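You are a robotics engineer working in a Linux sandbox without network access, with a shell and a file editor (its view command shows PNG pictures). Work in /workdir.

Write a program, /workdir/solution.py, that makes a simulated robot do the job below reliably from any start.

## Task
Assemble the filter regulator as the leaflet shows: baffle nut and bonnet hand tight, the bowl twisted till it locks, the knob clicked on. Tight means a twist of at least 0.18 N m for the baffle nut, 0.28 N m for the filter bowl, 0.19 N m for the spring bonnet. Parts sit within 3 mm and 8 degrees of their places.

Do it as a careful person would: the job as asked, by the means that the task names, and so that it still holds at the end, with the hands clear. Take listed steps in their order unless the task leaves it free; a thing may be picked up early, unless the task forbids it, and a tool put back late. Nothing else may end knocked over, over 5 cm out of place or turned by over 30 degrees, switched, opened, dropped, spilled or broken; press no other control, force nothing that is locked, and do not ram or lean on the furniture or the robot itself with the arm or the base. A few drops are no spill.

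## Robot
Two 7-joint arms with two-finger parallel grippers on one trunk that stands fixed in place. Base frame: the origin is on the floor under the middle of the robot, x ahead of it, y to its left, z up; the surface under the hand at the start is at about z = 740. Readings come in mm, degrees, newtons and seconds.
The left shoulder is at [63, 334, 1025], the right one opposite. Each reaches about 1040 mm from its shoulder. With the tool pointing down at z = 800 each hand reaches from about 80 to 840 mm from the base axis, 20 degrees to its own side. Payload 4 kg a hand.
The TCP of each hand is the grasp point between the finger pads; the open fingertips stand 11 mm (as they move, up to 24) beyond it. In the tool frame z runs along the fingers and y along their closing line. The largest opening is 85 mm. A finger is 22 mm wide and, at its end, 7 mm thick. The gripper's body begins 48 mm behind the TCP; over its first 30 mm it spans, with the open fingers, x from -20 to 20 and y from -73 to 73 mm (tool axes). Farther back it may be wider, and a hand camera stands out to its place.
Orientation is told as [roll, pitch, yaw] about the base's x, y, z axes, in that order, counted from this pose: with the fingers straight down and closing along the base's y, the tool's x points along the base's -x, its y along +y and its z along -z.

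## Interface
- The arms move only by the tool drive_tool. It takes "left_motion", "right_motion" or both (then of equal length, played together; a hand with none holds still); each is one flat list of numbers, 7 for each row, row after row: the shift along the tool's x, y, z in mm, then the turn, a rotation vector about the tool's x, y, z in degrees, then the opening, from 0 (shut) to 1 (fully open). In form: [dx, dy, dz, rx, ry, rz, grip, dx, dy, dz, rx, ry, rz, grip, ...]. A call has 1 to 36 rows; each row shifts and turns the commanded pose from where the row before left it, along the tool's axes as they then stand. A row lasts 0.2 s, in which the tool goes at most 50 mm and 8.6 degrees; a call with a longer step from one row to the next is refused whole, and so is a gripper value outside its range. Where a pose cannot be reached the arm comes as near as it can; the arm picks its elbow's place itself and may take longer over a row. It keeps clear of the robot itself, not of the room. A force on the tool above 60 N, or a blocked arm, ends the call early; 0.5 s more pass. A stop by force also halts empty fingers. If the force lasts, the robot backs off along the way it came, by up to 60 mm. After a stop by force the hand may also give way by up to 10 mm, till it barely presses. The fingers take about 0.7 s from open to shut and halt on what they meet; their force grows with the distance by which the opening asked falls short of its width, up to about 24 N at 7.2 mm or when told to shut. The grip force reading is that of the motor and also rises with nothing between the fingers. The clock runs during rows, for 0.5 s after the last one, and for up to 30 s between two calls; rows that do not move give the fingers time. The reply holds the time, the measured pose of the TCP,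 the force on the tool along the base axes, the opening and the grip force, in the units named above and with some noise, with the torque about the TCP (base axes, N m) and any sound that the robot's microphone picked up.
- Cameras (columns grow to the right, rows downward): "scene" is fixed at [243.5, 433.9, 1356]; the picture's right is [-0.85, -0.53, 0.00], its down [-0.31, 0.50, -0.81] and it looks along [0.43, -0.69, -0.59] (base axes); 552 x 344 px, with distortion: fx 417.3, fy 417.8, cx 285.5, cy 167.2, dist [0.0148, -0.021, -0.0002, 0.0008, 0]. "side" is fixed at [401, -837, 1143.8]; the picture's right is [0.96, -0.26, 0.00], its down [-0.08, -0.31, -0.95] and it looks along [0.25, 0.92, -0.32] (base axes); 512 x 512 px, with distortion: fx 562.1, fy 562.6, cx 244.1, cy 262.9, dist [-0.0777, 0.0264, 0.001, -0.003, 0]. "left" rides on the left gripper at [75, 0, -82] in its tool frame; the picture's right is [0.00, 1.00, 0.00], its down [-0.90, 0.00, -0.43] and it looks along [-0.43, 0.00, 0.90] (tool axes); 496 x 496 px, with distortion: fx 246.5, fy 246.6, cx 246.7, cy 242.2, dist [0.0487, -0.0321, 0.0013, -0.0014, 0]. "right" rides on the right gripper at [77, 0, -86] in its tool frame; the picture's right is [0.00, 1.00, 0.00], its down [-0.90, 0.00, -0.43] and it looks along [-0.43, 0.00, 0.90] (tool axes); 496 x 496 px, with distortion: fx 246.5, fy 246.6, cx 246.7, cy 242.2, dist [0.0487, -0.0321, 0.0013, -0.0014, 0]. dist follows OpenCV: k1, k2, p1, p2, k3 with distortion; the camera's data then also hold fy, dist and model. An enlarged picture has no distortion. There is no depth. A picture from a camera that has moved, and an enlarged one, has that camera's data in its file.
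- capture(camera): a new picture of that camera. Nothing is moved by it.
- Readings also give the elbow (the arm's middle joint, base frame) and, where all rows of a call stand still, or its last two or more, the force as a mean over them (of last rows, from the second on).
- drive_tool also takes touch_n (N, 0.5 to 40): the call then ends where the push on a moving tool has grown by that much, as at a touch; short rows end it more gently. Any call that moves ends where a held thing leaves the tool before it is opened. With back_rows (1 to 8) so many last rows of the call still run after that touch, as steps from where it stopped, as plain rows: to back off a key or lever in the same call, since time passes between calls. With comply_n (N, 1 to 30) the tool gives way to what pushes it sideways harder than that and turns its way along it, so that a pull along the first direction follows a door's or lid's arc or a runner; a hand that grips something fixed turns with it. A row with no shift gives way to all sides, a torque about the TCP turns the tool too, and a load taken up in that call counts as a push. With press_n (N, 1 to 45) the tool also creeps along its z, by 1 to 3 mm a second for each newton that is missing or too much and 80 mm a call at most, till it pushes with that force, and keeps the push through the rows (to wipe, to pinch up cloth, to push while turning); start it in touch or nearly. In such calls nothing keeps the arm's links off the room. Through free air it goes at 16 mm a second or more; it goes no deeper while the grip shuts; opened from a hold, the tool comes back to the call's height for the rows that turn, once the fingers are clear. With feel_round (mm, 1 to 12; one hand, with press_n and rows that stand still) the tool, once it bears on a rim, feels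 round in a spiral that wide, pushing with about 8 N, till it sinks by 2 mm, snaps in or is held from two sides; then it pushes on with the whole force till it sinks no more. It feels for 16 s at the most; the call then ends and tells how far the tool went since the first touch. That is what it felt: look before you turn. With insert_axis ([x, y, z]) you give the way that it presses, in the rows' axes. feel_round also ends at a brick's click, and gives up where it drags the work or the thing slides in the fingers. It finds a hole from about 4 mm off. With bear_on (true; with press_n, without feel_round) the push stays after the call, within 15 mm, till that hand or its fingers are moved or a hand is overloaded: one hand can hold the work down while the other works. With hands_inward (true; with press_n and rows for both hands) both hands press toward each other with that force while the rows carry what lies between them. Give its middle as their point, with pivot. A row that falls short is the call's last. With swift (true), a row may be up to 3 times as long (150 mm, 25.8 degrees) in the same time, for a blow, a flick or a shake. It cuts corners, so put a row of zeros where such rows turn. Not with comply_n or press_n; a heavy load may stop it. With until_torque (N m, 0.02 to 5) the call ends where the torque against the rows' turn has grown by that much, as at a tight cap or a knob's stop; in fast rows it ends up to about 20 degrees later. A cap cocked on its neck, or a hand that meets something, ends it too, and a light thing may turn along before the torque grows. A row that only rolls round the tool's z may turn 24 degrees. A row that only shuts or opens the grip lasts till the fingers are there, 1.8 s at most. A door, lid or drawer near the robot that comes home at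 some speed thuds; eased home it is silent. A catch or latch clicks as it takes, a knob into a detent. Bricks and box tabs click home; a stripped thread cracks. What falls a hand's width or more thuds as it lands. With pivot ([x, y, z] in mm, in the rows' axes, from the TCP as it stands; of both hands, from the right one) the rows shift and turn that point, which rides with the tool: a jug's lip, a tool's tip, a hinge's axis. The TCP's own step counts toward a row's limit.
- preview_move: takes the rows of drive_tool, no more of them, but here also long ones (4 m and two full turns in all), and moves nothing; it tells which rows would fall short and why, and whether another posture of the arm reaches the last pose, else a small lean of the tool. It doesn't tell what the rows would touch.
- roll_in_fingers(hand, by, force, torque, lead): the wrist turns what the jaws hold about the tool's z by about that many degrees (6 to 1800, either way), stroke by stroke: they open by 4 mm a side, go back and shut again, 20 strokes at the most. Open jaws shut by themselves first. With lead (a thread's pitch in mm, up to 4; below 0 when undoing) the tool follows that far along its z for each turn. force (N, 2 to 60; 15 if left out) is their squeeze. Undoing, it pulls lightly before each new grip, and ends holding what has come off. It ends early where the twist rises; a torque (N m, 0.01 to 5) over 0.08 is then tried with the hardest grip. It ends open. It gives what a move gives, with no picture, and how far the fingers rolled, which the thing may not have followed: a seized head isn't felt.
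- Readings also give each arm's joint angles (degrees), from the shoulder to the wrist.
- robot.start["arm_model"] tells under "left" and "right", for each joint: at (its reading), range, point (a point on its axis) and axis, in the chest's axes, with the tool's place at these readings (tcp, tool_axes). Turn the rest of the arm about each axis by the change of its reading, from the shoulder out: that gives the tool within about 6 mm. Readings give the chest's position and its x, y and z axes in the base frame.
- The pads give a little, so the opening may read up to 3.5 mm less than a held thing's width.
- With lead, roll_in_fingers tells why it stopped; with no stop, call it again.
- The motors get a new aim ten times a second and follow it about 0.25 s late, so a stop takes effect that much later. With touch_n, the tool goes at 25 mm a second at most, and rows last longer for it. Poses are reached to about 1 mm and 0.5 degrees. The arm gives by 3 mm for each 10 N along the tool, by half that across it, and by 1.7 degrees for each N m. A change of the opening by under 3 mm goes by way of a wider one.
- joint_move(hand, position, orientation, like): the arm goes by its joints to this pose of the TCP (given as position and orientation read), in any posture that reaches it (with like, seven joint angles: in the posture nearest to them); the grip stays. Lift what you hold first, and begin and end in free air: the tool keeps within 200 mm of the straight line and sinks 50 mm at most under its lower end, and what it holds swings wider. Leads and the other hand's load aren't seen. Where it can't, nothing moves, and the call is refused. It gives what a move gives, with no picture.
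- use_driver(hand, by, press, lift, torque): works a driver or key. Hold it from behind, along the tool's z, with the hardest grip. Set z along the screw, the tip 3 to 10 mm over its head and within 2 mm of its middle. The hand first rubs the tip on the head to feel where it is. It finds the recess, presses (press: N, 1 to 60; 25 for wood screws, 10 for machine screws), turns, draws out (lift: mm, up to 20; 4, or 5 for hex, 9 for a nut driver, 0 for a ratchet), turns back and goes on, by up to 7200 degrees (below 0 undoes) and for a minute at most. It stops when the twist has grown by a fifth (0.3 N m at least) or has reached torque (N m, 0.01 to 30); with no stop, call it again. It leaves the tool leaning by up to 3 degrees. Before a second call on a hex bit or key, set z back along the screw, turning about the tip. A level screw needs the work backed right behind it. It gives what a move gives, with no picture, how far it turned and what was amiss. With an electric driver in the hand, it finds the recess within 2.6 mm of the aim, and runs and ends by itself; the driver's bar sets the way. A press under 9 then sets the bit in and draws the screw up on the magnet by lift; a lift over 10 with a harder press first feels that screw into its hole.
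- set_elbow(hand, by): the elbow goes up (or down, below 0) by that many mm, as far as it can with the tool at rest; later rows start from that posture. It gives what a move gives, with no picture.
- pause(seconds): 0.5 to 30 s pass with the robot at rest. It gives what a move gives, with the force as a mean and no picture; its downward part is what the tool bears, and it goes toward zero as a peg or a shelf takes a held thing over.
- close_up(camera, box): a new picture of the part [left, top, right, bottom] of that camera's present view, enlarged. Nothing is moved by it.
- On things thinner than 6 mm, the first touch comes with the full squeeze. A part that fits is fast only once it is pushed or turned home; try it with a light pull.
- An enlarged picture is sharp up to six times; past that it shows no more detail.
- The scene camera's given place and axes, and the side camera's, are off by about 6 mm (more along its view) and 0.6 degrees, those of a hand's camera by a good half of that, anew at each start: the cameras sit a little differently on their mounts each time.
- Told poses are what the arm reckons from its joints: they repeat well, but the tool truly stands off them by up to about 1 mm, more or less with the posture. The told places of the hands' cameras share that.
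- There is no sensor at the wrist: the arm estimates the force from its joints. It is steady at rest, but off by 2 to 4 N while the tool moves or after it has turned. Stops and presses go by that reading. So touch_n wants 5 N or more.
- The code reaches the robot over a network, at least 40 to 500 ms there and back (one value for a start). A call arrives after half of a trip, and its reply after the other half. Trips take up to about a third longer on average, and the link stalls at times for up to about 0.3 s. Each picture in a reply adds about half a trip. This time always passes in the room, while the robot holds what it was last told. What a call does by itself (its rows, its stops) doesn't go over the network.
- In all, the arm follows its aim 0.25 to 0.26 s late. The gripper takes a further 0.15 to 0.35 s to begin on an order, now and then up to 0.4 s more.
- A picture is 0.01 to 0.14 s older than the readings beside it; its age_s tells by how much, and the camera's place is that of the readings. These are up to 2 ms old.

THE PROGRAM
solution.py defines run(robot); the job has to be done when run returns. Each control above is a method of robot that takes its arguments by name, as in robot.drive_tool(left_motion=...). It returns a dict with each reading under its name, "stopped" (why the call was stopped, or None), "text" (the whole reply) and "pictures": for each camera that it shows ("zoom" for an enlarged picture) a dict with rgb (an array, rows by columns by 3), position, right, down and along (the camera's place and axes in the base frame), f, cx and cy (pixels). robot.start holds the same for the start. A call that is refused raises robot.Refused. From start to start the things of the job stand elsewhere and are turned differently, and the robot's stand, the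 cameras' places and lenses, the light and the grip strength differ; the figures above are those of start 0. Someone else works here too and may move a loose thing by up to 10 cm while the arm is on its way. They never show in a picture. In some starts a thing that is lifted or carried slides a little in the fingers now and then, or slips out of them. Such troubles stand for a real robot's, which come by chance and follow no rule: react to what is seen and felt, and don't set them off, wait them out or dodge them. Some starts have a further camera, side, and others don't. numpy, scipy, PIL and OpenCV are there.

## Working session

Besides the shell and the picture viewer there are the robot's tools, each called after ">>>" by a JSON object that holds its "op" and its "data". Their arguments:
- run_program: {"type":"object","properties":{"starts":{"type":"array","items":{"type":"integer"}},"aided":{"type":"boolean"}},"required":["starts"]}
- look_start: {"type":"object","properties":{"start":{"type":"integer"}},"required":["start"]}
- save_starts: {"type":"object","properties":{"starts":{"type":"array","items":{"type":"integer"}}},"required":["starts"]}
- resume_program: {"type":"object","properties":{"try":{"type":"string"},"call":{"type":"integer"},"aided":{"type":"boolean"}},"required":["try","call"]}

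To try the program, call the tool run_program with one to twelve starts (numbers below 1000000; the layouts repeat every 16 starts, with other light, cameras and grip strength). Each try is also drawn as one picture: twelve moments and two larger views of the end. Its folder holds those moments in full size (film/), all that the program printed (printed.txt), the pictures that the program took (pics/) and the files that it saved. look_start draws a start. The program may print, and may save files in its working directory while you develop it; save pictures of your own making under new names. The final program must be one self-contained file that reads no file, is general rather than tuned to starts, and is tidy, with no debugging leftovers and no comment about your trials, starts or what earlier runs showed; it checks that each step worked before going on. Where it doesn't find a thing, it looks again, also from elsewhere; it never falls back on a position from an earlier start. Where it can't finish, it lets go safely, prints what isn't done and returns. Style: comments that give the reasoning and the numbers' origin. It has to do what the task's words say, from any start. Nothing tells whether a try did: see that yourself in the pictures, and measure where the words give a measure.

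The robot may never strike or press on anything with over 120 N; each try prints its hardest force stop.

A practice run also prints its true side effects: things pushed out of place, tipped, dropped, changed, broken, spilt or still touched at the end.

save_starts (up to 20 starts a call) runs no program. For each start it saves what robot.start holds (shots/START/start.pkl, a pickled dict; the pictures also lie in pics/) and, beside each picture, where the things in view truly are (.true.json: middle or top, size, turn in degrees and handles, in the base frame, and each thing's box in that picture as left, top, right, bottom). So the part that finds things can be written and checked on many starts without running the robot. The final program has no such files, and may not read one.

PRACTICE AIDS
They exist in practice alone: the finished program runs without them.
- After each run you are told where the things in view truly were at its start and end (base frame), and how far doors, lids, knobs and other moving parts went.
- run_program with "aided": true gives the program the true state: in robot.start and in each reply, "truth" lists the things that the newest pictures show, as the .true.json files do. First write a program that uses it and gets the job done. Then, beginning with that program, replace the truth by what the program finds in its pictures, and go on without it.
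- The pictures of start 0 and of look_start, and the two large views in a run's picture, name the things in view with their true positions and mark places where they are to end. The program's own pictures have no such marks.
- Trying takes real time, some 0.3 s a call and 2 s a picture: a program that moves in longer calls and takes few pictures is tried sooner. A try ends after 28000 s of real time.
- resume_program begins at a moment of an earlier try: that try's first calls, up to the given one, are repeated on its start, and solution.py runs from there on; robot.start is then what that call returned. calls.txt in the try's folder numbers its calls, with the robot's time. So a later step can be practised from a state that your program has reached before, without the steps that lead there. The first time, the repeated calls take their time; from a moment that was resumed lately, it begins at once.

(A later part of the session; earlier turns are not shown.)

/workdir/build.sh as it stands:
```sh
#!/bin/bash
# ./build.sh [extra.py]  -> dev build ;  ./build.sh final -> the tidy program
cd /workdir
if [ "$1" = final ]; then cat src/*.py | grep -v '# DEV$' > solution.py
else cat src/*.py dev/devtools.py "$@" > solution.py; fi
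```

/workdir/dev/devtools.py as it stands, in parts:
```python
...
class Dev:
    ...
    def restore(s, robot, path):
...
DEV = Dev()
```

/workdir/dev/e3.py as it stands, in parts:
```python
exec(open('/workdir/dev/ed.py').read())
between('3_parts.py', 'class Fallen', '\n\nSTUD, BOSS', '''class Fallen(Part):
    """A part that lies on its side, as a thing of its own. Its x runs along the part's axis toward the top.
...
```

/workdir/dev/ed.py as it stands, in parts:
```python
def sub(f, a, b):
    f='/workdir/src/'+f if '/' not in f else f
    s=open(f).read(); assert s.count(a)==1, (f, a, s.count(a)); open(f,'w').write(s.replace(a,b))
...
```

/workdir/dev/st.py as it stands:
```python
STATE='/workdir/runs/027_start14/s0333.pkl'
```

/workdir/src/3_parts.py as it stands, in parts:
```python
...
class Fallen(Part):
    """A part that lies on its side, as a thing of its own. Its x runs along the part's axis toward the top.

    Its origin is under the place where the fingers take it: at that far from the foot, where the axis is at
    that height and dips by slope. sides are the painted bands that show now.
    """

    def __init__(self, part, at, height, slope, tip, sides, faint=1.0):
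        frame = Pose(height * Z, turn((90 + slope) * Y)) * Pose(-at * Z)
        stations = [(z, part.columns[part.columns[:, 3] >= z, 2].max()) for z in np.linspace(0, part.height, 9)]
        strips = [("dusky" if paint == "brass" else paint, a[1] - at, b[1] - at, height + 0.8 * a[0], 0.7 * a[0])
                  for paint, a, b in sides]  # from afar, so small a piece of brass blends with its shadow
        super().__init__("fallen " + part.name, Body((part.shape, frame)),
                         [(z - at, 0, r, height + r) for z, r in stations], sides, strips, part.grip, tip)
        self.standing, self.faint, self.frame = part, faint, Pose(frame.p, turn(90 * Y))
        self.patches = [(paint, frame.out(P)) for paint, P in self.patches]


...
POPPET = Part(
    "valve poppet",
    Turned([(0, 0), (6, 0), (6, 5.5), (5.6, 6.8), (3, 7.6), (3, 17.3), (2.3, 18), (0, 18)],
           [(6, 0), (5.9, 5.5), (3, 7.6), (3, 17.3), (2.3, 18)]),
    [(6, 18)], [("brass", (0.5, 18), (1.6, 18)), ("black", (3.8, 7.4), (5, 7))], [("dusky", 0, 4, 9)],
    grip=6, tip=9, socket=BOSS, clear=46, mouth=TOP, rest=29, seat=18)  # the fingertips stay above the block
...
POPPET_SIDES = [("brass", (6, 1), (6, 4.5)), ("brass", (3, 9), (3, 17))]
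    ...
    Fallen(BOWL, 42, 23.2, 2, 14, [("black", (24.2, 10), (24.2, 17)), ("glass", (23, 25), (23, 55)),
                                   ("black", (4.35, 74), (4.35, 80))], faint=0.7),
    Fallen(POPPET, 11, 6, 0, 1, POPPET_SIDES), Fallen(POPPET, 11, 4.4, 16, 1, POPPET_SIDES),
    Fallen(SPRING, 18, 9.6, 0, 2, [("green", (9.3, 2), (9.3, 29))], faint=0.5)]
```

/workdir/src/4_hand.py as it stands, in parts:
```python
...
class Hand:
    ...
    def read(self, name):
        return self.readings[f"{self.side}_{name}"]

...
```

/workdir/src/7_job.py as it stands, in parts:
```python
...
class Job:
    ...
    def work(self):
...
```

```bash
cd /workdir; cat src/5_bench.py src/6_plan.py
```

```text
# ---------------------------------------------------------------- finding things on the bench

CELL = 1.5  # a survey picture shows about that much in a pixel
MAP = np.stack(np.meshgrid(np.arange(380, 880, CELL), np.arange(-480, 480, CELL), BENCH, indexing="ij"), -1)[:, :, 0]
OPEN = 38  # the room round a spot where a part can be put down and taken again
FOUND = 0.25  # of the quality of a fit: the thing itself gives 0.3 to 0.9, anything else next to nothing


def cell_of(P):
    cells = np.round((np.asarray(P)[..., :2] - MAP[0, 0, :2]) / CELL).astype(int)
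    return tuple(np.moveaxis(np.clip(cells, 0, np.array(MAP.shape[:2]) - 1), -1, 0))


def from_above(view, paint, height):
    """A map of how much a level plane at that height above the bench looks like the paint."""
    uv = view.project(MAP + height * Z)
    return sample(likeness(view.tint, paint), uv) * view.within(uv)


def averaged(image, stencil, reach):
    """The map's mean under a stencil, which tells of points within reach whether they belong to it."""
    points = grid(CELL, reach, reach)
    kernel = stencil(points).astype(np.float32).reshape(round(len(points) ** 0.5), -1)
    return np.maximum(cv2.filter2D(image, -1, kernel / kernel.sum()), 0)


def ringed(image, inner, outer):
    return averaged(image, lambda P: abs(across(P) - (inner + outer) / 2) <= (outer - inner + CELL) / 2, outer + CELL)


def peaks(score):
    cells = np.argwhere((score == maximum_filter(score, 15)) & (score > 0.02))
    return sorted(map(tuple, cells), key=lambda cell: -score[cell])[:12]


def hunches(view, part):
    """Where the part may stand, as (score, pose): its colours in their pattern, with bench top around them."""
    bare = from_above(view, "bench", 0)
    if not part.oblong:
        signs = [ringed(from_above(view, paint, z), inner, outer) for paint, inner, outer, z in part.signs]
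        score = np.prod(signs, 0) ** (1 / len(signs)) * ringed(bare, part.radius + 5, part.radius + 14)
        return [(score[cell], Pose(MAP[cell])) for cell in peaks(score)]
    maps, scores, yaws = [from_above(view, sign[0], sign[3]) for sign in part.signs], [], np.arange(0, 360, 10)
    for yaw in yaws:
        def beyond(P, low, high, half):
            return (np.abs(P @ turn(yaw * Z)[:2, :2] - [(low + high) / 2, 0]) - [(high - low) / 2, half]).max(1)
        signs = [averaged(image, lambda P: beyond(P, low, high, half) < CELL / 2, part.radius)
                 for image, (_, low, high, _, half) in zip(maps, part.signs)]
        outline = part.columns[:, 0].min(), part.columns[:, 0].max(), part.columns[:, 2].max()
        scores.append(np.prod(signs, 0) ** (1 / len(signs))
                      * averaged(bare, lambda P: abs(beyond(P, *outline) - 20) < 12, part.radius + 40))
    score, best = np.max(scores, 0), np.argmax(scores, 0)
    return [(score[cell], Pose(MAP[cell], turn(yaws[best[cell]] * Z))) for cell in peaks(score)]


def yaws_to_try(part, count):
    """Turns either way of a guess, in steps that move the ends of an oblong thing by 1.3 mm."""
    return np.arange(-count, count + 1) * np.degrees(2.6 / np.ptp(part.columns[:, 0])) if part.oblong else (0,)


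def clearance(points, columns):
    """How far each point stays from the columns (x, y, radius, top), beside or above them."""
    points = points[:, None]
    gaps = np.maximum(across(points[..., :2] - columns[:, :2]) - columns[:, 2], points[..., 2] - columns[:, 3])
    return gaps.min(1, initial=999)


def columns_of(things):
    return np.vstack([np.zeros((0, 4))] + [
        np.c_[pose.out(part.columns[:, :3] * [1, 1, 0])[:, :2], part.columns[:, 2], pose.p[2] + part.columns[:, 3]]
        for part, pose in things.items()])


class Bench:
    """What is known of the things of the job: where they stand, and which are on the head."""

    def __init__(self):
        self.places = {}  # of the head and the loose parts
        self.fitted = {}  # the parts on the head, with the height of their feet
        self.room = None  # a map of the distance to the nearest edge, painted line or thing of another job
        self.open = None  # a map of where things may be put down
        self.failed = []  # the grips that were in use at a mishap

    def on_head(self, part, height):
        return Pose(self.places[HEAD].out([part.socket, 0, height]))

    def things(self, *but):
        """Every known thing with its pose; leaving out the head leaves out what is on it."""
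        things = {part: pose for part, pose in self.places.items() if part not in but}
        if HEAD in things:
            things.update({part: self.on_head(part, z) for part, z in self.fitted.items() if part not in but})
        return things

    def measure(self, hand, part, guess, view=None, others=(), **freedom):
        """Fit a thing to a close-up. Returns its pose and a quality, from its outline and its colours."""
        view = view or hand.close_up(guess.out(part.skin), 12)
        others = [*others, *hand.in_view(part)] + [
            (other.shape, pose) for other, pose in self.things(part).items() if across(pose.p - guess.p) < 160]
        shape = part.shape
        if part is HEAD:  # what is on it hides its own edges, and stands in for them
            shape = Body(shape, *[(other.shape, Pose([other.socket, 0, z])) for other, z in self.fitted.items()])
        pose, quality = fit(view, shape, guess, others, **freedom)
        if part.patches:
            quality *= paint_match(view, part, pose, others) ** 0.5 / part.faint
        DEV.fit(part, view, shape, pose, others, quality, guess)  # DEV
        return pose, quality

    def confirm(self, hand, part, view=None, others=()):
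        """Measure a thing where it was last seen. It is forgotten if it is no longer there."""
        yaws = yaws_to_try(part, 4 if view is None else 0)  # a picture taken for another purpose shows too little
        pose, quality = self.measure(hand, part, self.places[part], view, others, reach=(6, 6, 0), yaws=yaws)
        if quality < FOUND:
            del self.places[part]
            raise Mishap(f"the {part.name} is not where it was")
        self.places[part] = pose
        return pose

    def seek(self, views, part):
        """Look closely at the likeliest places for a thing, in the views of both hands: (quality, thing, pose)."""
        known = self.things(part)
        solids, columns = [(other.shape, pose) for other, pose in known.items()], columns_of(known)
        leads = [(score, hand, pose) for hand, view in views.items() for score, pose in hunches(view, part)
                 if clearance(pose.p[None], columns)[0] > 0
                 and in_sight(view, view.eye, pose.out([0.8 * part.height * Z]), solids)[0]]
        if part is not part.standing:  # nothing that lies beyond the work space is taken for one of ours
            beyond = cv2.distanceTransform(np.uint8(~self.open), cv2.DIST_L2, 5) * CELL - OPEN
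            leads = [lead for lead in leads if beyond[cell_of(lead[2].p)] < 20]
        best = (0, part, None)
        for _, hand, guess in sorted(leads, key=lambda lead: -lead[0])[:5]:
            view = hand.close_up(guess.out(part.skin), 25 if part is HEAD else 12)
            for flip in (0, 180)[:1 + part.oblong]:  # the map tells its line only roughly, and not which end is which
                pose, quality = self.measure(hand, part, guess.nudged([0, 0, 0, 0, 0, flip]), view,
                                             reach=(13, 13, 0), yaws=yaws_to_try(part, 10))
                best = max(best, (quality, part, pose), key=lambda found: found[0])
            if best[0] > 1.6 * FOUND:
                break
        return best

    def knows(self, part):
        return any(thing.standing is part for thing in self.places)

    def survey(self, views, parts):
        """Check the known places and seek the rest; large things first, as they rule out places for the small."""
        for part, place in list(self.places.items()):
            try:
                self.confirm(min(views, key=lambda hand: across(hand.pose.p - place.p)), part)
            except Mishap:
                pass
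        for part in sorted(parts, key=lambda part: (part is not HEAD, part is POPPET)):
            if not self.knows(part):
                finds = [self.seek(views, part)]
                doubt = finds[0][0] < FOUND or any(grip.part.standing is part for grip in self.failed)
                if doubt and self.open is not None:
                    finds += [self.seek(views, fallen) for fallen in FALLEN if fallen.standing is part]
                quality, thing, pose = max(finds, key=lambda found: found[0])
                if quality > FOUND:
                    self.places[thing] = pose
        self.map_room(views.values())

    def map_room(self, views):
        """The work space is the bare bench top, with what the job's own things hide of it."""
        usable = np.zeros(MAP.shape[:2], np.uint8)
        for view in views:
            usable |= ringed(from_above(view, "bench", 0), 0, 2) > 0.25
        for x, y, radius, top in columns_of(self.things()):
            foot = np.array([x, y, BENCH])
            eye = min((view.eye.p for view in views), key=lambda eye: across(eye - foot))
            shade = eye + (foot - eye) * (eye[2] - BENCH) / (eye[2] - top)
            ends = [tuple(int(v) for v in cell_of(point))[::-1] for point in (foot, shade)]
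            cv2.line(usable, *ends, 1, int(2 * (1.2 * radius + 8) / CELL))
        self.room = cv2.distanceTransform(np.pad(usable, 1), cv2.DIST_L2, 5)[1:-1, 1:-1] * CELL
        # Of the open stretches the widest is this job's; the others lie beyond the painted line.
        _, areas = cv2.connectedComponents((self.room > OPEN).astype(np.uint8))
        self.open = areas == areas.flat[np.argmax(self.room)]


# ---------------------------------------------------------------- choosing grips and places

LEANS = (0, 8, 15, 22, 30)  # a tool that leans forward reaches farther
STEEP = 50  # the lean at which a fallen part is taken: the gripper's body then stays 20 mm off the bench
APPROACH = 65.0  # the holding hand comes in along its axis from that far back


def leaning(yaw, lean):
    """The tool's axes at that yaw, with the fingers swung away from the camera's side by lean."""
    return upright((0, 0, 0), yaw).R @ turn(-lean * Y)


def gripping(part, place, R, along=0.0):
    """The tool's pose, with axes R, that holds a part standing at that place (along: off its middle)."""
    lean = round(R[2, 0], 2)
    # A leaning pad takes the part 4 mm toward its low corner, and that corner (7 mm on) keeps the tips' height.
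    on_tip = np.array([-4 * np.sign(lean), 0, tip_reach(part.grip)])
    return Pose(place.out([along, 0, part.tip + 7 * abs(lean)]) - R @ on_tip, R)


def spread(part):
    """The opening with which the fingers go over a part: 6 mm a side covers the error of a close look."""
    return part.grip + 12


def holding(head, part):
    """The tool's pose that holds the head while the part is twisted.

    It takes the far end and leans 45 degrees outward, which leaves the other hand free to turn all round.
    """
    end = -np.sign(part.socket)
    return Pose(head.out([64 * end, 0, 26]), leaning(bearing(end * head.R[:, 0]), -45))


class Grip:
    """A way to take a part (and to put it down at goal), with its gap to the nearest thing, and its cost."""

    def __init__(self, bench, hand, part, place, yaw, lean, along=0.0, goal=None):
        self.hand, self.lean, self.along = hand, lean, along
        self.tool = gripping(part, place, leaning(yaw, lean), along)
        tools = [self.tool] + ([goal * place.inverse() * self.tool] if goal else [])
        self.gap, self.nearest, self.cost = 8.0, None, np.inf  # more room than 8 mm is no gain
        yaws = [hand.yaw_of(tool) for tool in tools]
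        if not all(hand.can_roll(yaw) and hand.reaches(tool.p, tool.R[:, 2]) for yaw, tool in zip(yaws, tools)):
            return
        points = hull(spread(part))
        obstacles = [(other, tool.out(points), columns_of({other: pose}))
                     for other, pose in bench.things(part).items() for tool in tools if across(pose.p - tool.p) < 240]
        if part is HEAD:  # the fingers must also pass what stands on it
            own = columns_of({other: pose for other, pose in bench.things().items() if other in (HEAD, *bench.fitted)})
            obstacles.append((HEAD, self.tool.out(points), own[own[:, 3] > BENCH + TOP + 1]))
        for other, points, columns in obstacles:
            gap = clearance(points[points[:, 2] < columns[:, 3].max() + 8], columns).min(initial=999)
            if gap < self.gap:
                self.gap, self.nearest = gap, other
        # Room counts most, then not failing the same way twice, an upright tool, the nearer arm and little rolling.
        self.part, self.yaw = part, yaws[0]
        failures = sum(old.part is part and old.hand is hand and abs(old.yaw - self.yaw) < 35 for old in bench.failed)
        self.cost = (-10 * self.gap + 15 * failures + 2 * abs(lean) + along + 0.05 * across(place.p - hand.shoulder)
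                     + 0.1 * np.abs(np.diff([0] + yaws)).sum())


def best_grip(bench, hands, part, place, leans=(0,), goal=None):
    """The cheapest grip, or None if the part is out of reach."""
    if part.oblong:  # across it; off the middle, the fingers pass the bowl on the head and a fallen poppet's foot
        ways = [(bearing(place.R[:, 0]) + flip, side * lean, along) for flip in (0, 180) for lean in leans
                for side in (1, -1) for along in ((0, 7) if part is HEAD else (9,))]
        grips = [Grip(bench, hand, part, place, *way, goal) for hand in hands for way in ways]
    else:
        grips = [Grip(bench, hand, part, place, hand.sign * yaw, lean)
                 for hand in hands for yaw in range(-20, 271, 10) for lean in leans if not lean or yaw <= 90]
    return min((grip for grip in grips if grip.cost < np.inf), key=lambda grip: grip.cost, default=None)


def crowding(part, local, twists):
    """The gap between a loose part, at places in the head's frame, and the room that the work on the head takes.

    That is the head with a margin, the hand that moves it, and the hand that holds it for the earlier twists.
    """
    head = Pose()
    points = [grid(4, 88, 32, 0), gripping(HEAD, head, DOWN).out(hull(spread(HEAD)))]
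    points += [holding(head, other).out(hull(80)) for other in twists if PARTS.index(other) < PARTS.index(part)]
    points = np.vstack(points)
    return cKDTree(points[points[:, 2] < part.height + 8, :2]).query(local[..., :2])[0] - part.radius


def choose_site(bench, hands, todo):
    """Where the head should stand for the rest of the job, and the loose parts that are in the way there.

    The choice takes the fewest moves. Its present place competes with narrower margins, so that it stays put.
    """
    head, twists = bench.places[HEAD], [part for part in todo if part.twist]
    sites = grid(10, 150, 160, 30) + [600, 0, 90]
    sites = np.vstack([[*head.p[:2], bearing(head.R[:, 0])], sites, sites + [0, 0, 180]])
    moved = np.arange(len(sites)) > 0
    ex = np.stack([np.cos(np.radians(sites[:, 2])), np.sin(np.radians(sites[:, 2])), 0 * moved], 1)
    ey, middle = np.cross(Z, ex), np.c_[sites[:, :2], np.full(len(sites), BENCH)]

    feet = middle[:, None] + HEAD.foot[::8, :1] * ex[:, None] + HEAD.foot[::8, 1:2] * ey[:, None]
    usable = ~moved | (bench.open[cell_of(middle)] & (bench.room[cell_of(feet)].min(1) > 12))
    served = {socket: np.array([hand.reaches(middle + socket * ex, margin=15 * moved) for hand in hands])
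              for socket in (STUD, BOSS)}
    for part in todo:
        usable &= served[part.socket].any(0)
    for part in twists:  # with the head across the robot, each arm works at its own end and they never cross
        near = holding(Pose(), part) * Pose(-APPROACH * Z)
        tcp, axis = middle + near.p[0] * ex + near.p[2] * Z, near.R[0, 2] * ex + near.R[2, 2] * Z
        left, right = served[part.socket] & [hand.slack(tcp, axis) > 15 * moved for hand in hands[::-1]]
        usable &= np.where(part.socket * ex[:, 1] > 0, left, right) & (abs(ex[:, 1]) > np.cos(np.radians(36)))

    cost = moved * (3.5 if bench.fitted else 1.5) + across(middle - head.p) / 2000 + 0.3 * abs(ex[:, 0])
    cost += 0.1 * (1 - ex @ head.R[:, 0]) + abs(middle[:, 1]) / 500
    blocks = {}
    for part, place in bench.places.items():
        if part is not HEAD and place.p[2] < BENCH + 5:
            local = np.stack([((place.p - middle) * axis).sum(1) for axis in (ex, ey)], 1)
            gap = crowding(part, local, twists)
            blocks[part] = gap < np.where(moved, 10, 2 if twists else -np.inf)
            takers = np.array([hand.reaches(place.p) for hand in hands])
            cost += (blocks[part] | ~served[part.socket][takers].any(0)) + 0.02 * np.clip(25 - gap, 0, 15)
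    cost[~usable] = np.inf
    options = [(cost[0], 0, head)]
    for yaw in np.unique(sites[1:, 2]):  # how well a hand can take it there depends mostly on the turn
        i = np.argmin(np.where(moved & (sites[:, 2] == yaw), cost, np.inf))
        site = Pose(middle[i], turn(yaw * Z))
        grip = moved[i] and cost[i] < cost[0] and best_grip(bench, hands, HEAD, head, LEANS, site)
        if grip:
            options.append((cost[i] + 0.15 * (8 - max(grip.gap, 0)) + 0.01 * abs(grip.lean), i, site))
    least, best, site = min(options, key=lambda option: option[0])
    if least == np.inf:
        raise Mishap("the head can't be brought to where both hands reach it")
    return site, [part for part in blocks if blocks[part][best]]


def choose_spot(bench, hands, hand, part, tool, site, todo):
    """The nearest roomy spot for a part that the hand holds at that tool pose, as a shift across the bench.

    From there an upright hand should be able to take it straight to the head, once that stands at its site.
    """
    shifts = grid(10, 300, 400, 0)
    place = tool * hand.held
    spots = place.p + shifts
    gap = clearance(spots, columns_of(bench.things(part))) - part.radius
    usable = bench.open[cell_of(spots)] & hand.reaches(tool.p + shifts, tool.R[:, 2]) & (gap > 12)
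    cost = across(shifts) + 10 * np.clip(40 - gap, 0, None)
    if site and part is not HEAD:
        gap = crowding(part.standing, site.into(spots), [other for other in todo if other.twist])
        takers = [other for other in hands if other.reaches(site.out(part.socket * X))]
        cost += 1000 * (gap < 20) + 1000 * ~np.any([other.reaches(spots, margin=15) for other in takers], 0)
    tools = [tool] if part is part.standing else [tool, gripping(part, place, leaning(180, -STEEP))]
    points, columns = np.vstack([tool.out(hull(spread(part))) for tool in tools]), columns_of(bench.things(part))
    for i in np.argsort(np.where(usable, cost, np.inf))[:usable.sum()]:
        if (clearance(points + shifts[i], columns) > 9).all():
            return shifts[i]
    raise Mishap(f"there is no room to put the {part.name} down")
```

```bash
cd /workdir; cat src/7_job.py
```

```text
# ---------------------------------------------------------------- the job

# From the first places the two cameras together see the whole bench; the others look behind tall things.
LOOKOUTS = [(630, 170, 1030), (540, 260, 1030), (680, 300, 1000), (560, 130, 960)]
PATIENCE = 14  # mishaps before giving up


class Job:
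    def __init__(self, robot):
        readings = dict(robot.start)
        self.hands = [Hand(robot, side, readings) for side in ("left", "right")]
        self.bench = Bench()
        self.todo = list(PARTS)  # a twisted part stays on this list till it is tight
        self.grips = []  # those of the present move
        self.site = None  # where the head is to stand
        self.offered = None  # a part that was taken over the head, but has not been seen in its socket yet

    # ---- looking

    def survey(self):
        """Find the head and every loose part, from other places too if something that is needed doesn't show."""
        loads = [hand.load.standing for hand in self.hands if hand.load]
        wanted = [part for part in (HEAD, *self.todo) if part not in (*self.bench.fitted, *loads, self.offered)]
        for hand in self.hands:
            if hand.flipped:
                hand.park()
        for x, y, z in LOOKOUTS:
            for hand in sorted(self.hands, key=lambda hand: hand.sign * hand.aim.p[1]):  # the inner one makes way
                hand.opening = hand.opening if hand.load else 85.0
                hand.fly(hand.within_reach(upright([x, hand.sign * y, z], 0)))
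            for hand in self.hands:
                if not hand.calibrated and not hand.load:
                    hand.find_own_fingers()
            self.bench.survey({hand: hand.look_at_bench() for hand in self.hands}, wanted)
            if all(self.bench.knows(part) for part in wanted):
                return

    def take_turn(self, hand):
        """The other hand gets out of the way."""
        for other in self.hands:
            if other is not hand:
                other.park()

    def level_camera(self, hand):
        """Find the camera's tilt on its mount, which puts the head elsewhere as the hand sinks toward it.

        Half a degree would shift the stud's tip by half the nut's play. The head also gives the bench's height.
        """
        self.take_turn(hand)
        head, views = self.bench.places[HEAD], []
        high = hand.within_reach(upright(head.p + 250 * Z, 0))
        for goal in (high, high.moved(-110 * Z)):
            hand.move(goal)
            views.append(hand.close_up(head.out(HEAD.skin), 12))
        head, mount = self.bench.confirm(hand, HEAD, views[1]), hand.mount
        for _ in range(2):
            fits = [self.bench.measure(hand, HEAD, head, view, reach=(4, 4, 3), lift=3, yaws=(-1.5, -0.7, 0, 0.7, 1.5))
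                    for view in views]
            if min(quality for _, quality in fits) < 1.6 * FOUND:
                del self.bench.places[HEAD]
                raise Mishap("the head is not where it was")
            (far, _), (head, _) = fits
            travel = views[1].tool.p - views[0].tool.p
            tilt = np.degrees(np.cross(unit(travel + far.p - head.p), unit(travel)))
            mount = Pose(R=turn(tilt @ hand.pose.R)) * mount  # about the fingers, whose place in the picture is known
            for view in views:
                view.eye = view.tool * mount
            DEV.log("level", hand.side, tilt, head.p[2])  # DEV
        rise = (BENCH - head.p[2]) * Z
        hand.mount, hand.offset, hand.aim, hand.levelled = mount, hand.offset + rise, hand.aim.moved(rise), True

    def measure_load(self, hand, view):
        """A part never sits quite where it was aimed at, and it may have slid since."""
        part = hand.load
        guess = view.tool * hand.held
        pose, quality = self.bench.measure(hand, part, guess, view, reach=(3, 3, 0), tilt=1)
        # One picture tells little along the line of sight, so another height has to fit clearly better.
        slid = self.bench.measure(hand, part, guess.moved(-2 * Z), view, reach=(4, 4, 6), lift=2, tilt=2)
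        if slid[1] > 1.3 * quality:
            pose, quality = slid
        if quality < FOUND:
            raise Mishap(f"the {part.name} does not show where the fingers should hold it")
        hand.held = view.tool.inverse() * pose

    # ---- moving things

    def close_on(self, hand, part, tool):
        """Sink round the part to that pose of the tool and grip it."""
        hand.move(tool.at_height(hand.aim.p[2]))
        if hand.move(tool, step=5, touch_n=8):
            raise Mishap(f"the fingers met something beside the {part.name}")
        hand.set_opening(0)
        if not hand.holds(part):
            raise Mishap(f"the fingers closed on {hand.width:.0f} mm, not on the {part.name}")

    def pick(self, part, grip):
        hand, self.grips = grip.hand, [grip]
        self.take_turn(hand)
        hand.opening = spread(part)
        hand.fly(grip.tool.moved((part.height - part.tip + 15) * Z))
        place = self.bench.confirm(hand, part)
        self.close_on(hand, part, gripping(part, place, grip.tool.R, grip.along))
        hand.load, hand.held = part, hand.pose.inverse() * place
        hand.held.p[1] = 0  # the fingers have centred it
        del self.bench.places[part]
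        hand.shift(12 * Z, step=6)

    def carry(self, hand, goal):
        """Take the load to that pose of the tool, 15 mm over whatever comes within 20 mm of it or the gripper."""
        path = [hand.aim] + hand.between(hand.aim.at_height(goal.p[2]), goal, 15)
        points = np.vstack([hull(hand.width), hand.held.out(hand.load.skin)])
        columns, heights = columns_of(self.bench.things(hand.load)), []
        for pose in path:
            P = pose.at_height(0).out(points)[:, None]
            near = across(P[..., :2] - columns[:, :2]) < columns[:, 2] + 20
            heights.append(np.max(columns[:, 3] + 15 - P[..., 2], where=near, initial=BENCH + 15 - P[..., 2].min()))
        # Rising begins two steps early and sinking ends as late, since the arm cuts corners.
        hand.move(*[pose.at_height(z) for pose, z in zip(path, maximum_filter1d(heights, 5))], goal, step=22)

    def put_down(self, hand, place):
        """Stand the load at that place, feeling for the bench."""
        part, goal = hand.load, place * hand.held.inverse()
        self.carry(hand, goal.moved(12 * Z))
        hand.move(goal.moved(-2 * Z), step=2, touch_n=6)
        self.bench.places[part] = Pose((hand.pose * hand.held).at_height(BENCH).p, place.R)
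        hand.release(12)
        hand.shift((part.height - part.tip + 10) * Z, step=15)

    def put_aside(self, hand):
        """Put the load on a free spot, level as it was taken; a fallen part gets its top toward the robot."""
        part = hand.load
        heading = -hand.yaw_of(hand.held.inverse()) if part is part.standing else 180
        place = Pose((hand.aim * hand.held).at_height(BENCH).p, turn(heading * Z))
        tool = place * hand.held.inverse()
        self.put_down(hand, place.moved(choose_spot(self.bench, self.hands, hand, part, tool, self.site, self.todo)))

    def stand_up(self, fallen):
        """Taken over its top end by a steeply leaning tool, a fallen part comes upright with half a roll."""
        place = self.bench.places[fallen]
        heading = bearing(place.R[:, 0])
        grip = min((Grip(self.bench, hand, fallen, place, heading, -STEEP) for hand in self.hands),
                   key=lambda grip: grip.cost)
        if abs(heading) < 155 or grip.cost == np.inf or grip.gap < 3:  # toward the robot the bench is free
            return self.shift_part(fallen)
        DEV.log("shift steep", fallen.name, grip.hand.side, "gap", grip.gap)  # DEV
        self.pick(fallen, grip)
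        grip.hand.load, grip.hand.held = fallen.standing, grip.hand.held * fallen.frame
        self.put_aside(grip.hand)

    def shift_part(self, part, goal=None, depth=0):
        """Move the head to its goal, or a part to a better spot; if it is hemmed in, its neighbour goes first."""
        grip = best_grip(self.bench, self.hands, part, self.bench.places[part], LEANS, goal)
        if grip is None:
            raise Mishap(f"the {part.name} is out of reach")
        if grip.gap < 2 and grip.nearest is not HEAD and grip.nearest in self.bench.places and depth < 2:
            return self.shift_part(grip.nearest, depth=depth + 1)
        if grip.gap < -1:
            raise Mishap(f"the fingers have no room round the {part.name}")
        DEV.log("shift", part.name, grip.hand.side, "lean", grip.lean, "gap", grip.gap)  # DEV
        self.pick(part, grip)
        if goal:
            self.put_down(grip.hand, goal)
        else:
            self.put_aside(grip.hand)

    # ---- assembling

    def line_up(self, hand, part):
        """Measure the load and the head in one picture, so that the camera's errors cancel."""
        load, head = hand.pose * hand.held, self.bench.places[HEAD]
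        view = hand.close_up(np.vstack([load.out(part.skin), head.out(circle(28, TOP, 6)[0] + part.socket * X)]), 6)
        self.measure_load(hand, view)
        self.bench.confirm(hand, HEAD, view)

    def lower(self, hand, part, height, gain=1.0, **options):
        """Take the load's foot to that height over its socket; gain is the share of the sideways error mended."""
        error = self.bench.on_head(part, height).p - (hand.pose * hand.held).p
        DEV.log("error", error)  # DEV
        return hand.shift(error * [gain, gain, 1], **options)

    def foot_height(self, hand):
        return (hand.pose * hand.held).p[2] - BENCH

    def push_home(self, hand, part):
        """Lower the load slowly, so that the chamfers can guide it, to where it is let go. False if it catches."""
        bears = part.twist or part.rest == part.seat  # the others drop the last bit
        # The force reading may end the first push early. The arm gives by 4 mm before the knob's catch takes.
        for push, beyond in ((6, 3 * bool(bears)), (part.snap or 6, 8 * bool(part.snap))):
            self.lower(hand, part, part.rest - beyond, 0.3, step=1.5, touch_n=push)
            if self.foot_height(hand) < part.rest + 1 and (hand.heard or not part.snap):
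                break
        DEV.log("foot at", self.foot_height(hand), hand.heard)  # DEV
        return self.foot_height(hand) < part.rest + 2

    def insert(self, hand, part):
        """Take the load from above its socket into it. False if it does not go in."""
        self.line_up(hand, part)
        if self.foot_height(hand) > part.mouth + 14:
            self.lower(hand, part, part.clear + 4)
            if self.lower(hand, part, part.mouth + 7, 0.5, step=5, touch_n=6):
                return False
            self.line_up(hand, part)
        for gap in (5, 3.5, 2):  # the joints stick by some tenths of a mm, so the aim is mended while they move
            self.lower(hand, part, part.mouth + gap, 0.6)
        hand.heard = ""
        if self.push_home(hand, part):
            return True
        hand.call("drive_tool", **{f"{hand.side}_motion": [0.0] * 21}, press_n=5, feel_round=3)
        hand.aim = hand.pose
        if self.foot_height(hand) < part.mouth - 3:  # it is in, and may have drawn the head along
            drawn = (hand.pose * hand.held).at_height(BENCH).p - self.bench.on_head(part, 0).at_height(BENCH).p
            self.bench.places[HEAD] = self.bench.places[HEAD].moved(drawn)
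        return self.push_home(hand, part)

    def set_on(self, part, grip):
        hand = grip.hand
        self.pick(part, grip)
        others = Bench()
        others.failed = self.bench.failed
        others.places = {other: pose for other, pose in self.bench.things().items()
                         if other is not HEAD and (other in self.bench.places or other.socket != part.socket)}
        self.grips.append(best_grip(others, [hand], part, self.bench.on_head(part, part.rest)))
        R = self.grips[-1].tool.R
        self.offered = part
        self.carry(hand, Pose(self.bench.on_head(part, part.clear + 10).p - R @ hand.held.p, R))
        for _ in range(2):
            if self.insert(hand, part):
                break
            self.lower(hand, part, max(self.foot_height(hand), part.mouth) + 7, 0, step=5)
        else:
            raise Mishap(f"the {part.name} does not go on")
        hand.release(min(8, 0.7 * part.grip))  # the poppet's fingers have little room in the boss
        hand.shift((part.height - part.tip + 15) * Z, step=10)
        hand.set_opening(spread(part) + 10)
        self.accept(hand, part)

    def inspect(self, hand, part):
        """Look at a part in its socket. Returns its pose, after checking that it is down as far as it should be."""
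        self.bench.fitted.pop(part, None)
        self.offered = part
        low, high = part.seat, part.rest if part.twist else part.seat
        guess = self.bench.on_head(part, high)
        view = hand.close_up(np.vstack([guess.out(part.skin), guess.at_height(BENCH + TOP).out(circle(28, 0, 6)[0])]), 6)
        self.bench.confirm(hand, HEAD, view, [(part.shape, guess)])
        fits = [self.bench.measure(hand, part, self.bench.on_head(part, z), view, reach=(3, 3, 0)) for z in {low, high}]
        pose, quality = max(fits, key=lambda found: found[1])
        # The picture puts it on a line of sight; where that line passes the socket's axis tells its height.
        sight, off = pose.out(0.7 * part.height * Z) - view.eye.p, pose.p - self.bench.on_head(part, 0).p
        off -= sight * (off[:2] @ sight[:2]) / (sight[:2] @ sight[:2])
        DEV.log("inspect", off)  # DEV
        if quality < FOUND or across(off) > 2.5 or not low - 4 < off[2] < high + 4:  # its play alone makes 2 mm
            raise Mishap(f"the {part.name} is not seated")
        self.bench.fitted[part], self.offered = np.clip(off[2], low, high), None
        return self.bench.on_head(part, self.bench.fitted[part])

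    def accept(self, hand, part):
        self.inspect(hand, part)
        if not part.twist:
            self.todo.remove(part)

    def look_into_socket(self, part):
        """After a mishap over the head, the part may be in its place all the same; if not, it is sought anew."""
        over = self.bench.on_head(part, max(part.rest + part.height + 45, 125)).p
        hand = max(self.hands, key=lambda hand: hand.slack(over))
        self.take_turn(hand)
        hand.fly(upright(over, 0))
        try:
            self.accept(hand, part)
        finally:
            self.offered = None

    def hold_head(self, hand, part):
        self.take_turn(hand)
        hand.opening = 80.0
        hand.fly(holding(self.bench.places[HEAD], part) * Pose(-APPROACH * Z))
        hold = holding(self.bench.confirm(hand, HEAD), part)
        hand.move(hold * Pose((10 - APPROACH) * Z))
        if hand.move(hold, step=5, touch_n=10):
            raise Mishap("the holding hand met something")
        hand.set_opening(0)
        if not hand.holds(HEAD):
            raise Mishap("the holding hand missed the head")

    def run_down(self, hand, part, lowest):
        """Spin the part down its thread till it resists; with the part home, the tool is at the lowest height."""
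        height, wrist = hand.aim.p[2], hand.read("joint angles")[6]
        left = 360 * ((height - lowest) / part.pitch + 1)  # a turn to spare
        for _ in range(5):  # a call ends after a minute, which is two turns or more
            reply = hand.call("roll_in_fingers", hand=hand.side, by=round(min(left, 1080)), force=20,
                              lead=float(part.pitch), torque=round(1.4 * part.twist, 2))
            left, height = left - reply["fingers rolled"], height - part.pitch * reply["fingers rolled"] / 360
            if reply["stopped"] or left < 60:
                break
        hand.aim, hand.opening = hand.pose, hand.width
        # The wrist may stand at the end of its range, where the yaw no longer tells which way is back.
        hand.twist(hand.sign * (wrist - hand.read("joint angles")[6]), 20)
        hand.move(hand.aim.at_height(max(height, lowest)))

    def wind(self, hand, part):
        """Turn on with the hardest grip till the part has resisted with its twist three times; returns that twist.

        The torque reading drifts with the wrist's roll, by up to 0.007 N m a degree, so the same way is first
        gone with open fingers. It also scatters by 0.06, which is added to the twist that is asked.
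        """
        hand.twist(6, 6)  # the joint's friction then leans the same way in all readings
        idle = np.polyfit(np.arange(0, 49, 6), [hand.twist(6, 6) for _ in range(9)], 1)
        hand.twist(-54, 18)
        hand.twist(6, 6)
        hand.set_opening(0)
        if not hand.holds(part):
            raise Mishap(f"the fingers closed on {hand.width:.0f} mm, not on the {part.name}")
        turned, step, twists = 0, 3, []
        while turned < 48 and len(twists) < 3:
            turned += step
            twist = hand.twist(step, 3) - np.polyval(idle, turned)
            DEV.log("twist", twist)  # DEV
            enough = twist > part.twist + 0.06
            twists, step = twists + [twist] * int(enough), 1 if enough else 3  # no more strain than it needs
        hand.release()
        return np.median(twists) if len(twists) == 3 else None

    def tighten(self, part):
        head = self.bench.places[HEAD]
        worker, holder = self.hands if part.socket * head.R[1, 0] > 0 else self.hands[::-1]
        self.hold_head(holder, part)
        # Facing away from the robot, the camera sees the dark parts against the light bench.
        over = upright(self.bench.on_head(part, part.rest + part.height + 30).p, 0)
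        worker.opening = spread(part) + 10
        worker.fly(over)
        place = self.inspect(worker, part)
        yaw = 200 if worker.sign > 0 else 0  # clockwise lowers the yaw, so it starts with 200 degrees to go
        worker.move(upright(over.p, yaw))
        # The nut is thin and the element below it narrower, so the fingers take it farther up their pads.
        tool = gripping(part, place.moved(-4 * Z * (part is NUT)), worker.aim.R)
        lowest = tool.p[2] - (self.bench.fitted[part] - part.seat)
        worker.opening = spread(part)
        self.close_on(worker, part, tool)
        worker.shift(-2.5 * Z)  # the arm's give turns this into a push of 5 N, for the thread or the lugs to catch
        worker.twist(180 if part.pitch else 105, 8)  # the lock takes a quarter turn
        worker.release()
        worker.move(worker.aim.at_height(max(tool.p[2] - part.pitch / 2, lowest)))
        for _ in range(4):
            if part.pitch:
                worker.move(upright(worker.aim.p, yaw - 90))
                self.run_down(worker, part, lowest)
            worker.move(upright(worker.aim.p, yaw - 90))
            twist = self.wind(worker, part)
            if twist:
                break
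        else:
            raise Mishap(f"the {part.name} does not get tight")
        worker.move(worker.aim.at_height(over.p[2]), step=10)
        worker.opening = spread(part) + 10
        worker.move(over)
        stands = self.inspect(worker, part).p[2] - BENCH - part.seat
        if stands > 3.5:
            raise Mishap(f"the {part.name} is stuck {stands:.0f} mm above its seat")
        self.bench.fitted[part] = part.seat
        self.todo.remove(part)
        print(f"The {part.name} is tight: {twist:.2f} N m measured, {part.twist} asked.")
        self.withdraw(worker, holder)

    # ---- the whole

    def withdraw(self, *hands):
        """Let go of the head and back out of the work; a load stays in the fingers."""
        for hand in sorted(hands, key=lambda hand: hand.aim.R[2, 2]):  # an upright hand before a leaning one
            for _ in range(3):
                try:
                    if hand.aim.p[2] < BENCH + TRAVEL - 5:
                        if not hand.load and hand.opening < hand.width:
                            hand.release(20 if hand.width > 50 else 8)
                        if hand.aim.R[2, 2] > -0.8:
                            hand.move(hand.within_reach(hand.aim * Pose(-APPROACH * Z)), step=15)
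                        hand.move(hand.within_reach(hand.aim.at_height(BENCH + TRAVEL)), step=15)
                    break
                except Mishap as mishap:
                    print(f"While backing off, {mishap}.")

    def next_move(self):
        """Look, and do the one thing that is due."""
        DEV.state(self)  # DEV
        self.survey()
        for hand in self.hands:
            if hand.load:
                self.offered = None
                self.take_turn(hand)
                return self.put_aside(hand)
        for fallen in FALLEN:
            if fallen in self.bench.places:
                return self.stand_up(fallen)
        part = self.todo[0]
        for needed in (HEAD, part):
            if needed not in (*self.bench.places, *self.bench.fitted, self.offered):
                raise Mishap(f"the {needed.name} is nowhere to be seen")
        if part is self.offered:
            return self.look_into_socket(part)
        self.site, in_the_way = choose_site(self.bench, self.hands, self.todo)
        DEV.log("site", self.site.p, bearing(self.site.R[:, 0]), [p.name for p in in_the_way])  # DEV
        if in_the_way:
            return self.shift_part(in_the_way[0])
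        if self.site is not self.bench.places[HEAD]:
            return self.shift_part(HEAD, self.site)
        for hand in self.hands:
            if not hand.levelled:
                self.level_camera(hand)
        if part in self.bench.fitted:
            return self.tighten(part)
        socket = self.bench.on_head(part, 0).p
        grip = best_grip(self.bench, [hand for hand in self.hands if hand.reaches(socket)],
                         part, self.bench.places[part])
        if grip is None or grip.gap < 2:
            return self.shift_part(part)
        DEV.log("set on", part.name, grip.hand.side, "gap", grip.gap)  # DEV
        self.set_on(part, grip)

    def work(self):
        mishaps = 0
        for _ in range(80):  # a job takes some twenty moves
            if not self.todo or mishaps > PATIENCE:
                break
            try:
                self.grips = []
                self.next_move()
            except Mishap as mishap:
                print(f"Looking again: {mishap}.")
                DEV.log("MISHAP", str(mishap))  # DEV
                mishaps += 1
                self.bench.failed += self.grips
                self.withdraw(*self.hands)
        self.finish()

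    def finish(self):
        self.withdraw(*self.hands)
        for hand in self.hands:
            try:
                if hand.load:
                    self.put_aside(hand)
                hand.opening = 85.0
                hand.park()
            except Mishap as mishap:
                print(f"The {hand.side} hand could not be parked: {mishap}.")
        print("Not done: " + ", ".join(part.name for part in self.todo) + "." if self.todo
              else "The filter regulator is assembled.")


def run(robot):
    Job(robot).work()
```

```bash
cd /workdir; cat dev/devtools.py; echo ------; cat dev/st.py; echo ------; cat dev/x4.py; echo -----; cat dev/sm.py; echo ----; cat dev/ed.py
```

```text
import pickle, re, time, os
class Dev:
    n = 0; k = 0; on = True; truth = {}
    def call(s, hand, name, arguments, reply):
        s.n += 1
        if 'truth' in reply:
            for t in reply['truth']: s.truth[t['name']] = t
        if name in ('capture', 'close_up') or not s.on: return
        extra = {k: v for k, v in reply.items() if not k.startswith(('left_', 'right_', 'chest', 'left j', 'right j')) and k not in ('text', 'truth', 'pictures', 'time_s') and v is not None and not k.startswith('stopped in')}
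        extra = {k[:24]: (re.sub(r'stopped in (row \d+).*as much as was asked.*', r'TOUCH \1', v, flags=re.S)[:200] if isinstance(v, str) else v) for k, v in extra.items()}
        a = {k.replace('_motion', ''): (len(v) // 7 if k.endswith('motion') else v) for k, v in arguments.items()}
        r = hand.read
        with open('calls.log', 'a') as f:
            print(re.sub(r"[,'{}]", '', ' '.join(map(str, (s.n, reply.get('time_s'), name.replace('drive_tool', ''), a, r('position'), 'yaw', r('orientation')[2], 'j', round(r('joint angles')[6]), 'F', r('wrist_force'), 'T', r('torque')[2], 'w', r('width'), *(['g', round(r('grip_force'))] if r('grip_force') > 5 else []), extra)))), file=f)
    def log(s, *a):
        a = [np.round(x, 2).tolist() if isinstance(x, (np.ndarray, float, np.floating)) else x for x in a]
        if not s.on: return print('   #', *a)
        with open('calls.log', 'a') as f: print('   #', *a, file=f)
    def fit(s, part, view, shape, pose, others, quality, guess):
        s.k += 1
        s.log(f'fit {s.k}', part.name, np.round(pose.p - [0, 0, BENCH], 1), 'd', np.round(pose.p - guess.p, 1), *(['yaw', round(bearing(pose.R[:, 0]), 1)] if part is HEAD else []), *(['tilt', np.round(pose.R[:2, 2] * 57.3, 1)] if pose.R[2, 2] < .99995 else []), 'q', float(quality), *s.true(part, pose))
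        if not s.on: return
        im = (255 * (view.rgb / 255.) ** .7).astype('u1')
        for q in seen_edges(view, view.eye, shape, pose, others)[1]:
            cv2.circle(im, tuple(int(v) for v in np.round(q * 8)), 5, (255, 0, 0), -1, cv2.LINE_AA, 3)
        cv2.imwrite(f'f{s.k:03d}.jpg', im[..., ::-1])
        s.keep(f'f{s.k:03d}', view, part=part.name, pose=(pose.p, pose.R), guess=(guess.p, guess.R))
    def true(s, part, pose):
        t = s.truth.get('regulator head' if part is HEAD else part.standing.name)
        if t and part is not part.standing: return ['| true-fit', np.round(np.array(t['centre']) - (pose * part.frame).out(part.standing.height / 2 * Z), 1), 'TILT', t['tilt'], 'heading', round(bearing(pose.R[:, 0]))]
        return [] if not t else ['| true-fit', np.round(np.r_[t['centre'][:2], t['foot_top_z'][0]] - pose.p, 1), *(['TILT', t['tilt']] if t['tilt'] > 1 else []), *([t['yaw']] if part is HEAD else [])]
    def keep(s, name, v, **extra):
        pickle.dump(dict(rgb=v.rgb.astype('u1'), f=v.f[0], fy=v.f[1], cx=v.centre[0], cy=v.centre[1], **({} if v.dist is None else {'dist': v.dist}), tool=(v.tool.p, v.tool.R), eye=(v.eye.p, v.eye.R), **extra), open(name + '.pkl', 'wb'))
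    def state(s, job):
        import copy
        j = copy.copy(job); j.hands = [copy.copy(h) for h in job.hands]
        j.grips = []; j.bench = copy.copy(j.bench); j.bench.failed = []
        for h in j.hands: h.robot = None; h.readings = None
        enc = lambda o: ('part', o.name) if isinstance(o, Part) else ('pose', o.p, o.R) if isinstance(o, Pose) else ('dict', [(enc(k), enc(v)) for k, v in o.items()]) if isinstance(o, dict) else ('list', [enc(v) for v in o]) if isinstance(o, list) else (type(o).__name__, enc(o.__dict__)) if isinstance(o, (Hand, Bench, Job)) else ('raw', o)
        pickle.dump(enc(j), open(f's{s.n:04d}.pkl', 'wb')); s.log('STATE', s.n)
    def restore(s, robot, path):
        def dec(t):
            k = t[0]
            if k == 'part': return {p.name: p for p in [HEAD, *PARTS, *FALLEN]}[t[1]]
            if k == 'pose': return Pose(t[1], t[2])
            if k == 'dict': return {dec(a): dec(b) for a, b in t[1]}
            if k == 'list': return [dec(v) for v in t[1]]
            if k == 'raw': return t[1]
            o = object.__new__({'Hand': Hand, 'Bench': Bench, 'Job': Job}[k]); o.__dict__.update(dec(t[1])); return o
        job = dec(pickle.load(open(path, 'rb'))); readings = dict(robot.start)
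        for h in job.hands: h.robot = robot; h.readings = readings
        s.n = int(path[-8:-4]); return job
DEV = Dev()
------
STATE='/workdir/runs/027_start14/s0333.pkl'
------

def run(robot):
    job = DEV.restore(robot, STATE)
    class Stop(Exception): pass
    def stop(*a): raise Stop
    global choose_site
    choose_site = stop
    try: job.work()
    except Stop: print('all upright')
-----
import sys,re
for d in sys.argv[1:]:
    print('==',d); out=''; L=open(f'{d}/calls.log').read().split('\n'); held=False; n=0
    for i,l in enumerate(L):
        m=re.match(r'(\d+) ',l)
        if m: n=int(m[1])
        if '# set on' in l or '# shift' in l: out+=f'\n{n} '+l.strip()[2:].replace(' 8.0','')
        elif '# foot at' in l: out+=' FOOT '+l.split('at')[1].strip()
        elif '# inspect' in l: out+=' I'+l.split('inspect')[1].strip().replace(' ','')
        elif 'MISHAP' in l: out+=f'\n{n} !! '+l.split('MISHAP')[1]
        elif '# level' in l: out+=' L'+l.split('level')[1].replace(' ','')
        elif 'roll_in' in l: out+=' R'+re.search(r'rolled: (\d+)',l)[1]+('s' if 'stopped' in l else '')
        elif '# twist' in l: out+=' '+l.split()[-1].replace('0.','.')
        elif '# slid' in l or '# note' in l: out+=' '+l.strip()[2:]
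        elif '# fit' in l and '# fit' in L[i+1] and ' head ' in L[i+2] and ' head ' not in l and l.split()[3]==L[i+1].split()[3] and float(re.search(r'\[.*?, .*?, (.*?)\]',l)[1])>20:
            f=lambda l:(re.search(r' d (\[.*?\])',l)[1].replace(' ','')+re.search(r' q ([\d.]+)',l)[1][1:])
            qa,qb=[float(re.search(r' q ([\d.]+)',x)[1]) for x in (l,L[i+1])]
            out+=' H'+(f(l) if qb<=1.3*qa else f'SLID({qa})'+f(L[i+1]))
        if 'heard' in l and 'snap' not in l: out+=f' <{n}:'+l.split('heard')[1].strip()+'>'
    print(out)
----
def sub(f, a, b):
    f='/workdir/src/'+f if '/' not in f else f
    s=open(f).read(); assert s.count(a)==1, (f, a, s.count(a)); open(f,'w').write(s.replace(a,b))
def between(f, a, b, new):
    f='/workdir/src/'+f if '/' not in f else f
    s=open(f).read(); assert s.count(a)==1, (f, a, s.count(a)); i=s.index(a); j=s.index(b,i) if b else len(s); open(f,'w').write(s[:i]+new+s[j:])
```

```bash
cd /workdir; python3 - <<'E'
exec(open('dev/ed.py').read())
sub('3_parts.py','''    that height and dips by slope. sides are the painted bands that show now.
''','''    that height and dips by slope. sides are the painted bands that show now. Seen from the side, a thing that is
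    clear, open or tiny matches only the share faint of what a solid one does.
''')
sub('3_parts.py','faint=0.7),','faint=0.55),')
sub('3_parts.py','''    Fallen(POPPET, 11, 6, 0, 1, POPPET_SIDES), Fallen(POPPET, 11, 4.4, 16, 1, POPPET_SIDES),
''','''    Fallen(POPPET, 11, 6, 0, 1, POPPET_SIDES, faint=0.6), Fallen(POPPET, 11, 4.4, 16, 1, POPPET_SIDES, faint=0.6),
''')
E
cat > dev/x4.py <<'E'

def run(robot):
    job = DEV.restore(robot, STATE)
    class Stop(Exception): pass
    def stop(*a): raise Stop
    global choose_site, PATIENCE
    choose_site = stop
    PATIENCE = 4
    try: job.work()
    except Stop: print('all upright')
E
./build.sh dev/st.py dev/x4.py; python3 -c "import solution"
```

```text
(no output)
```

>>> {"op": "resume_program", "data": {"try": "027_start14", "call": 333, "aided": true}}

```text
start 14: the program ran to its end; ended at 1083 s after 239 calls; force stops 0; side effects: none; picture: runs/030_start14/film.png
truly, at the start (base frame, mm): regulator head middle [680.0, 19.0, 783.0], turned -91.0 degrees; swirl ring middle [521.0, 95.0, 746.0], turned 40.0 degrees; filter element middle [602.0, 58.0, 756.0], turned 108.0 degrees; valve poppet middle [659.0, -141.0, 749.0], turned -152.0 degrees; diaphragm middle [539.0, -238.0, 748.0], turned -13.0 degrees; range spring middle [506.0, 3.0, 756.0], turned -117.0 degrees; baffle nut middle [582.0, -57.0, 745.0], turned 165.0 degrees; filter bowl middle [599.0, 118.0, 781.0], turned 88.0 degrees; spring bonnet middle [687.0, -219.0, 765.0], turned -176.0 degrees; setting knob middle [518.0, -97.0, 751.0], turned 98.0 degrees; switching valve middle [545.0, -498.0, 773.0], turned -90.0 degrees; coil spring middle [538.0, 350.0, 747.0], turned 120.0 degrees; switching valve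 middle [633.0, -498.0, 773.0], turned -90.0 degrees; cylinder cap middle [614.0, 316.0, 744.0], turned -55.0 degrees; switching valve middle [545.0, -562.0, 773.0], turned -90.0 degrees; coil spring middle [542.0, 400.0, 747.0], turned 50.0 degrees
truly, at the end (base frame, mm): 
all upright
```

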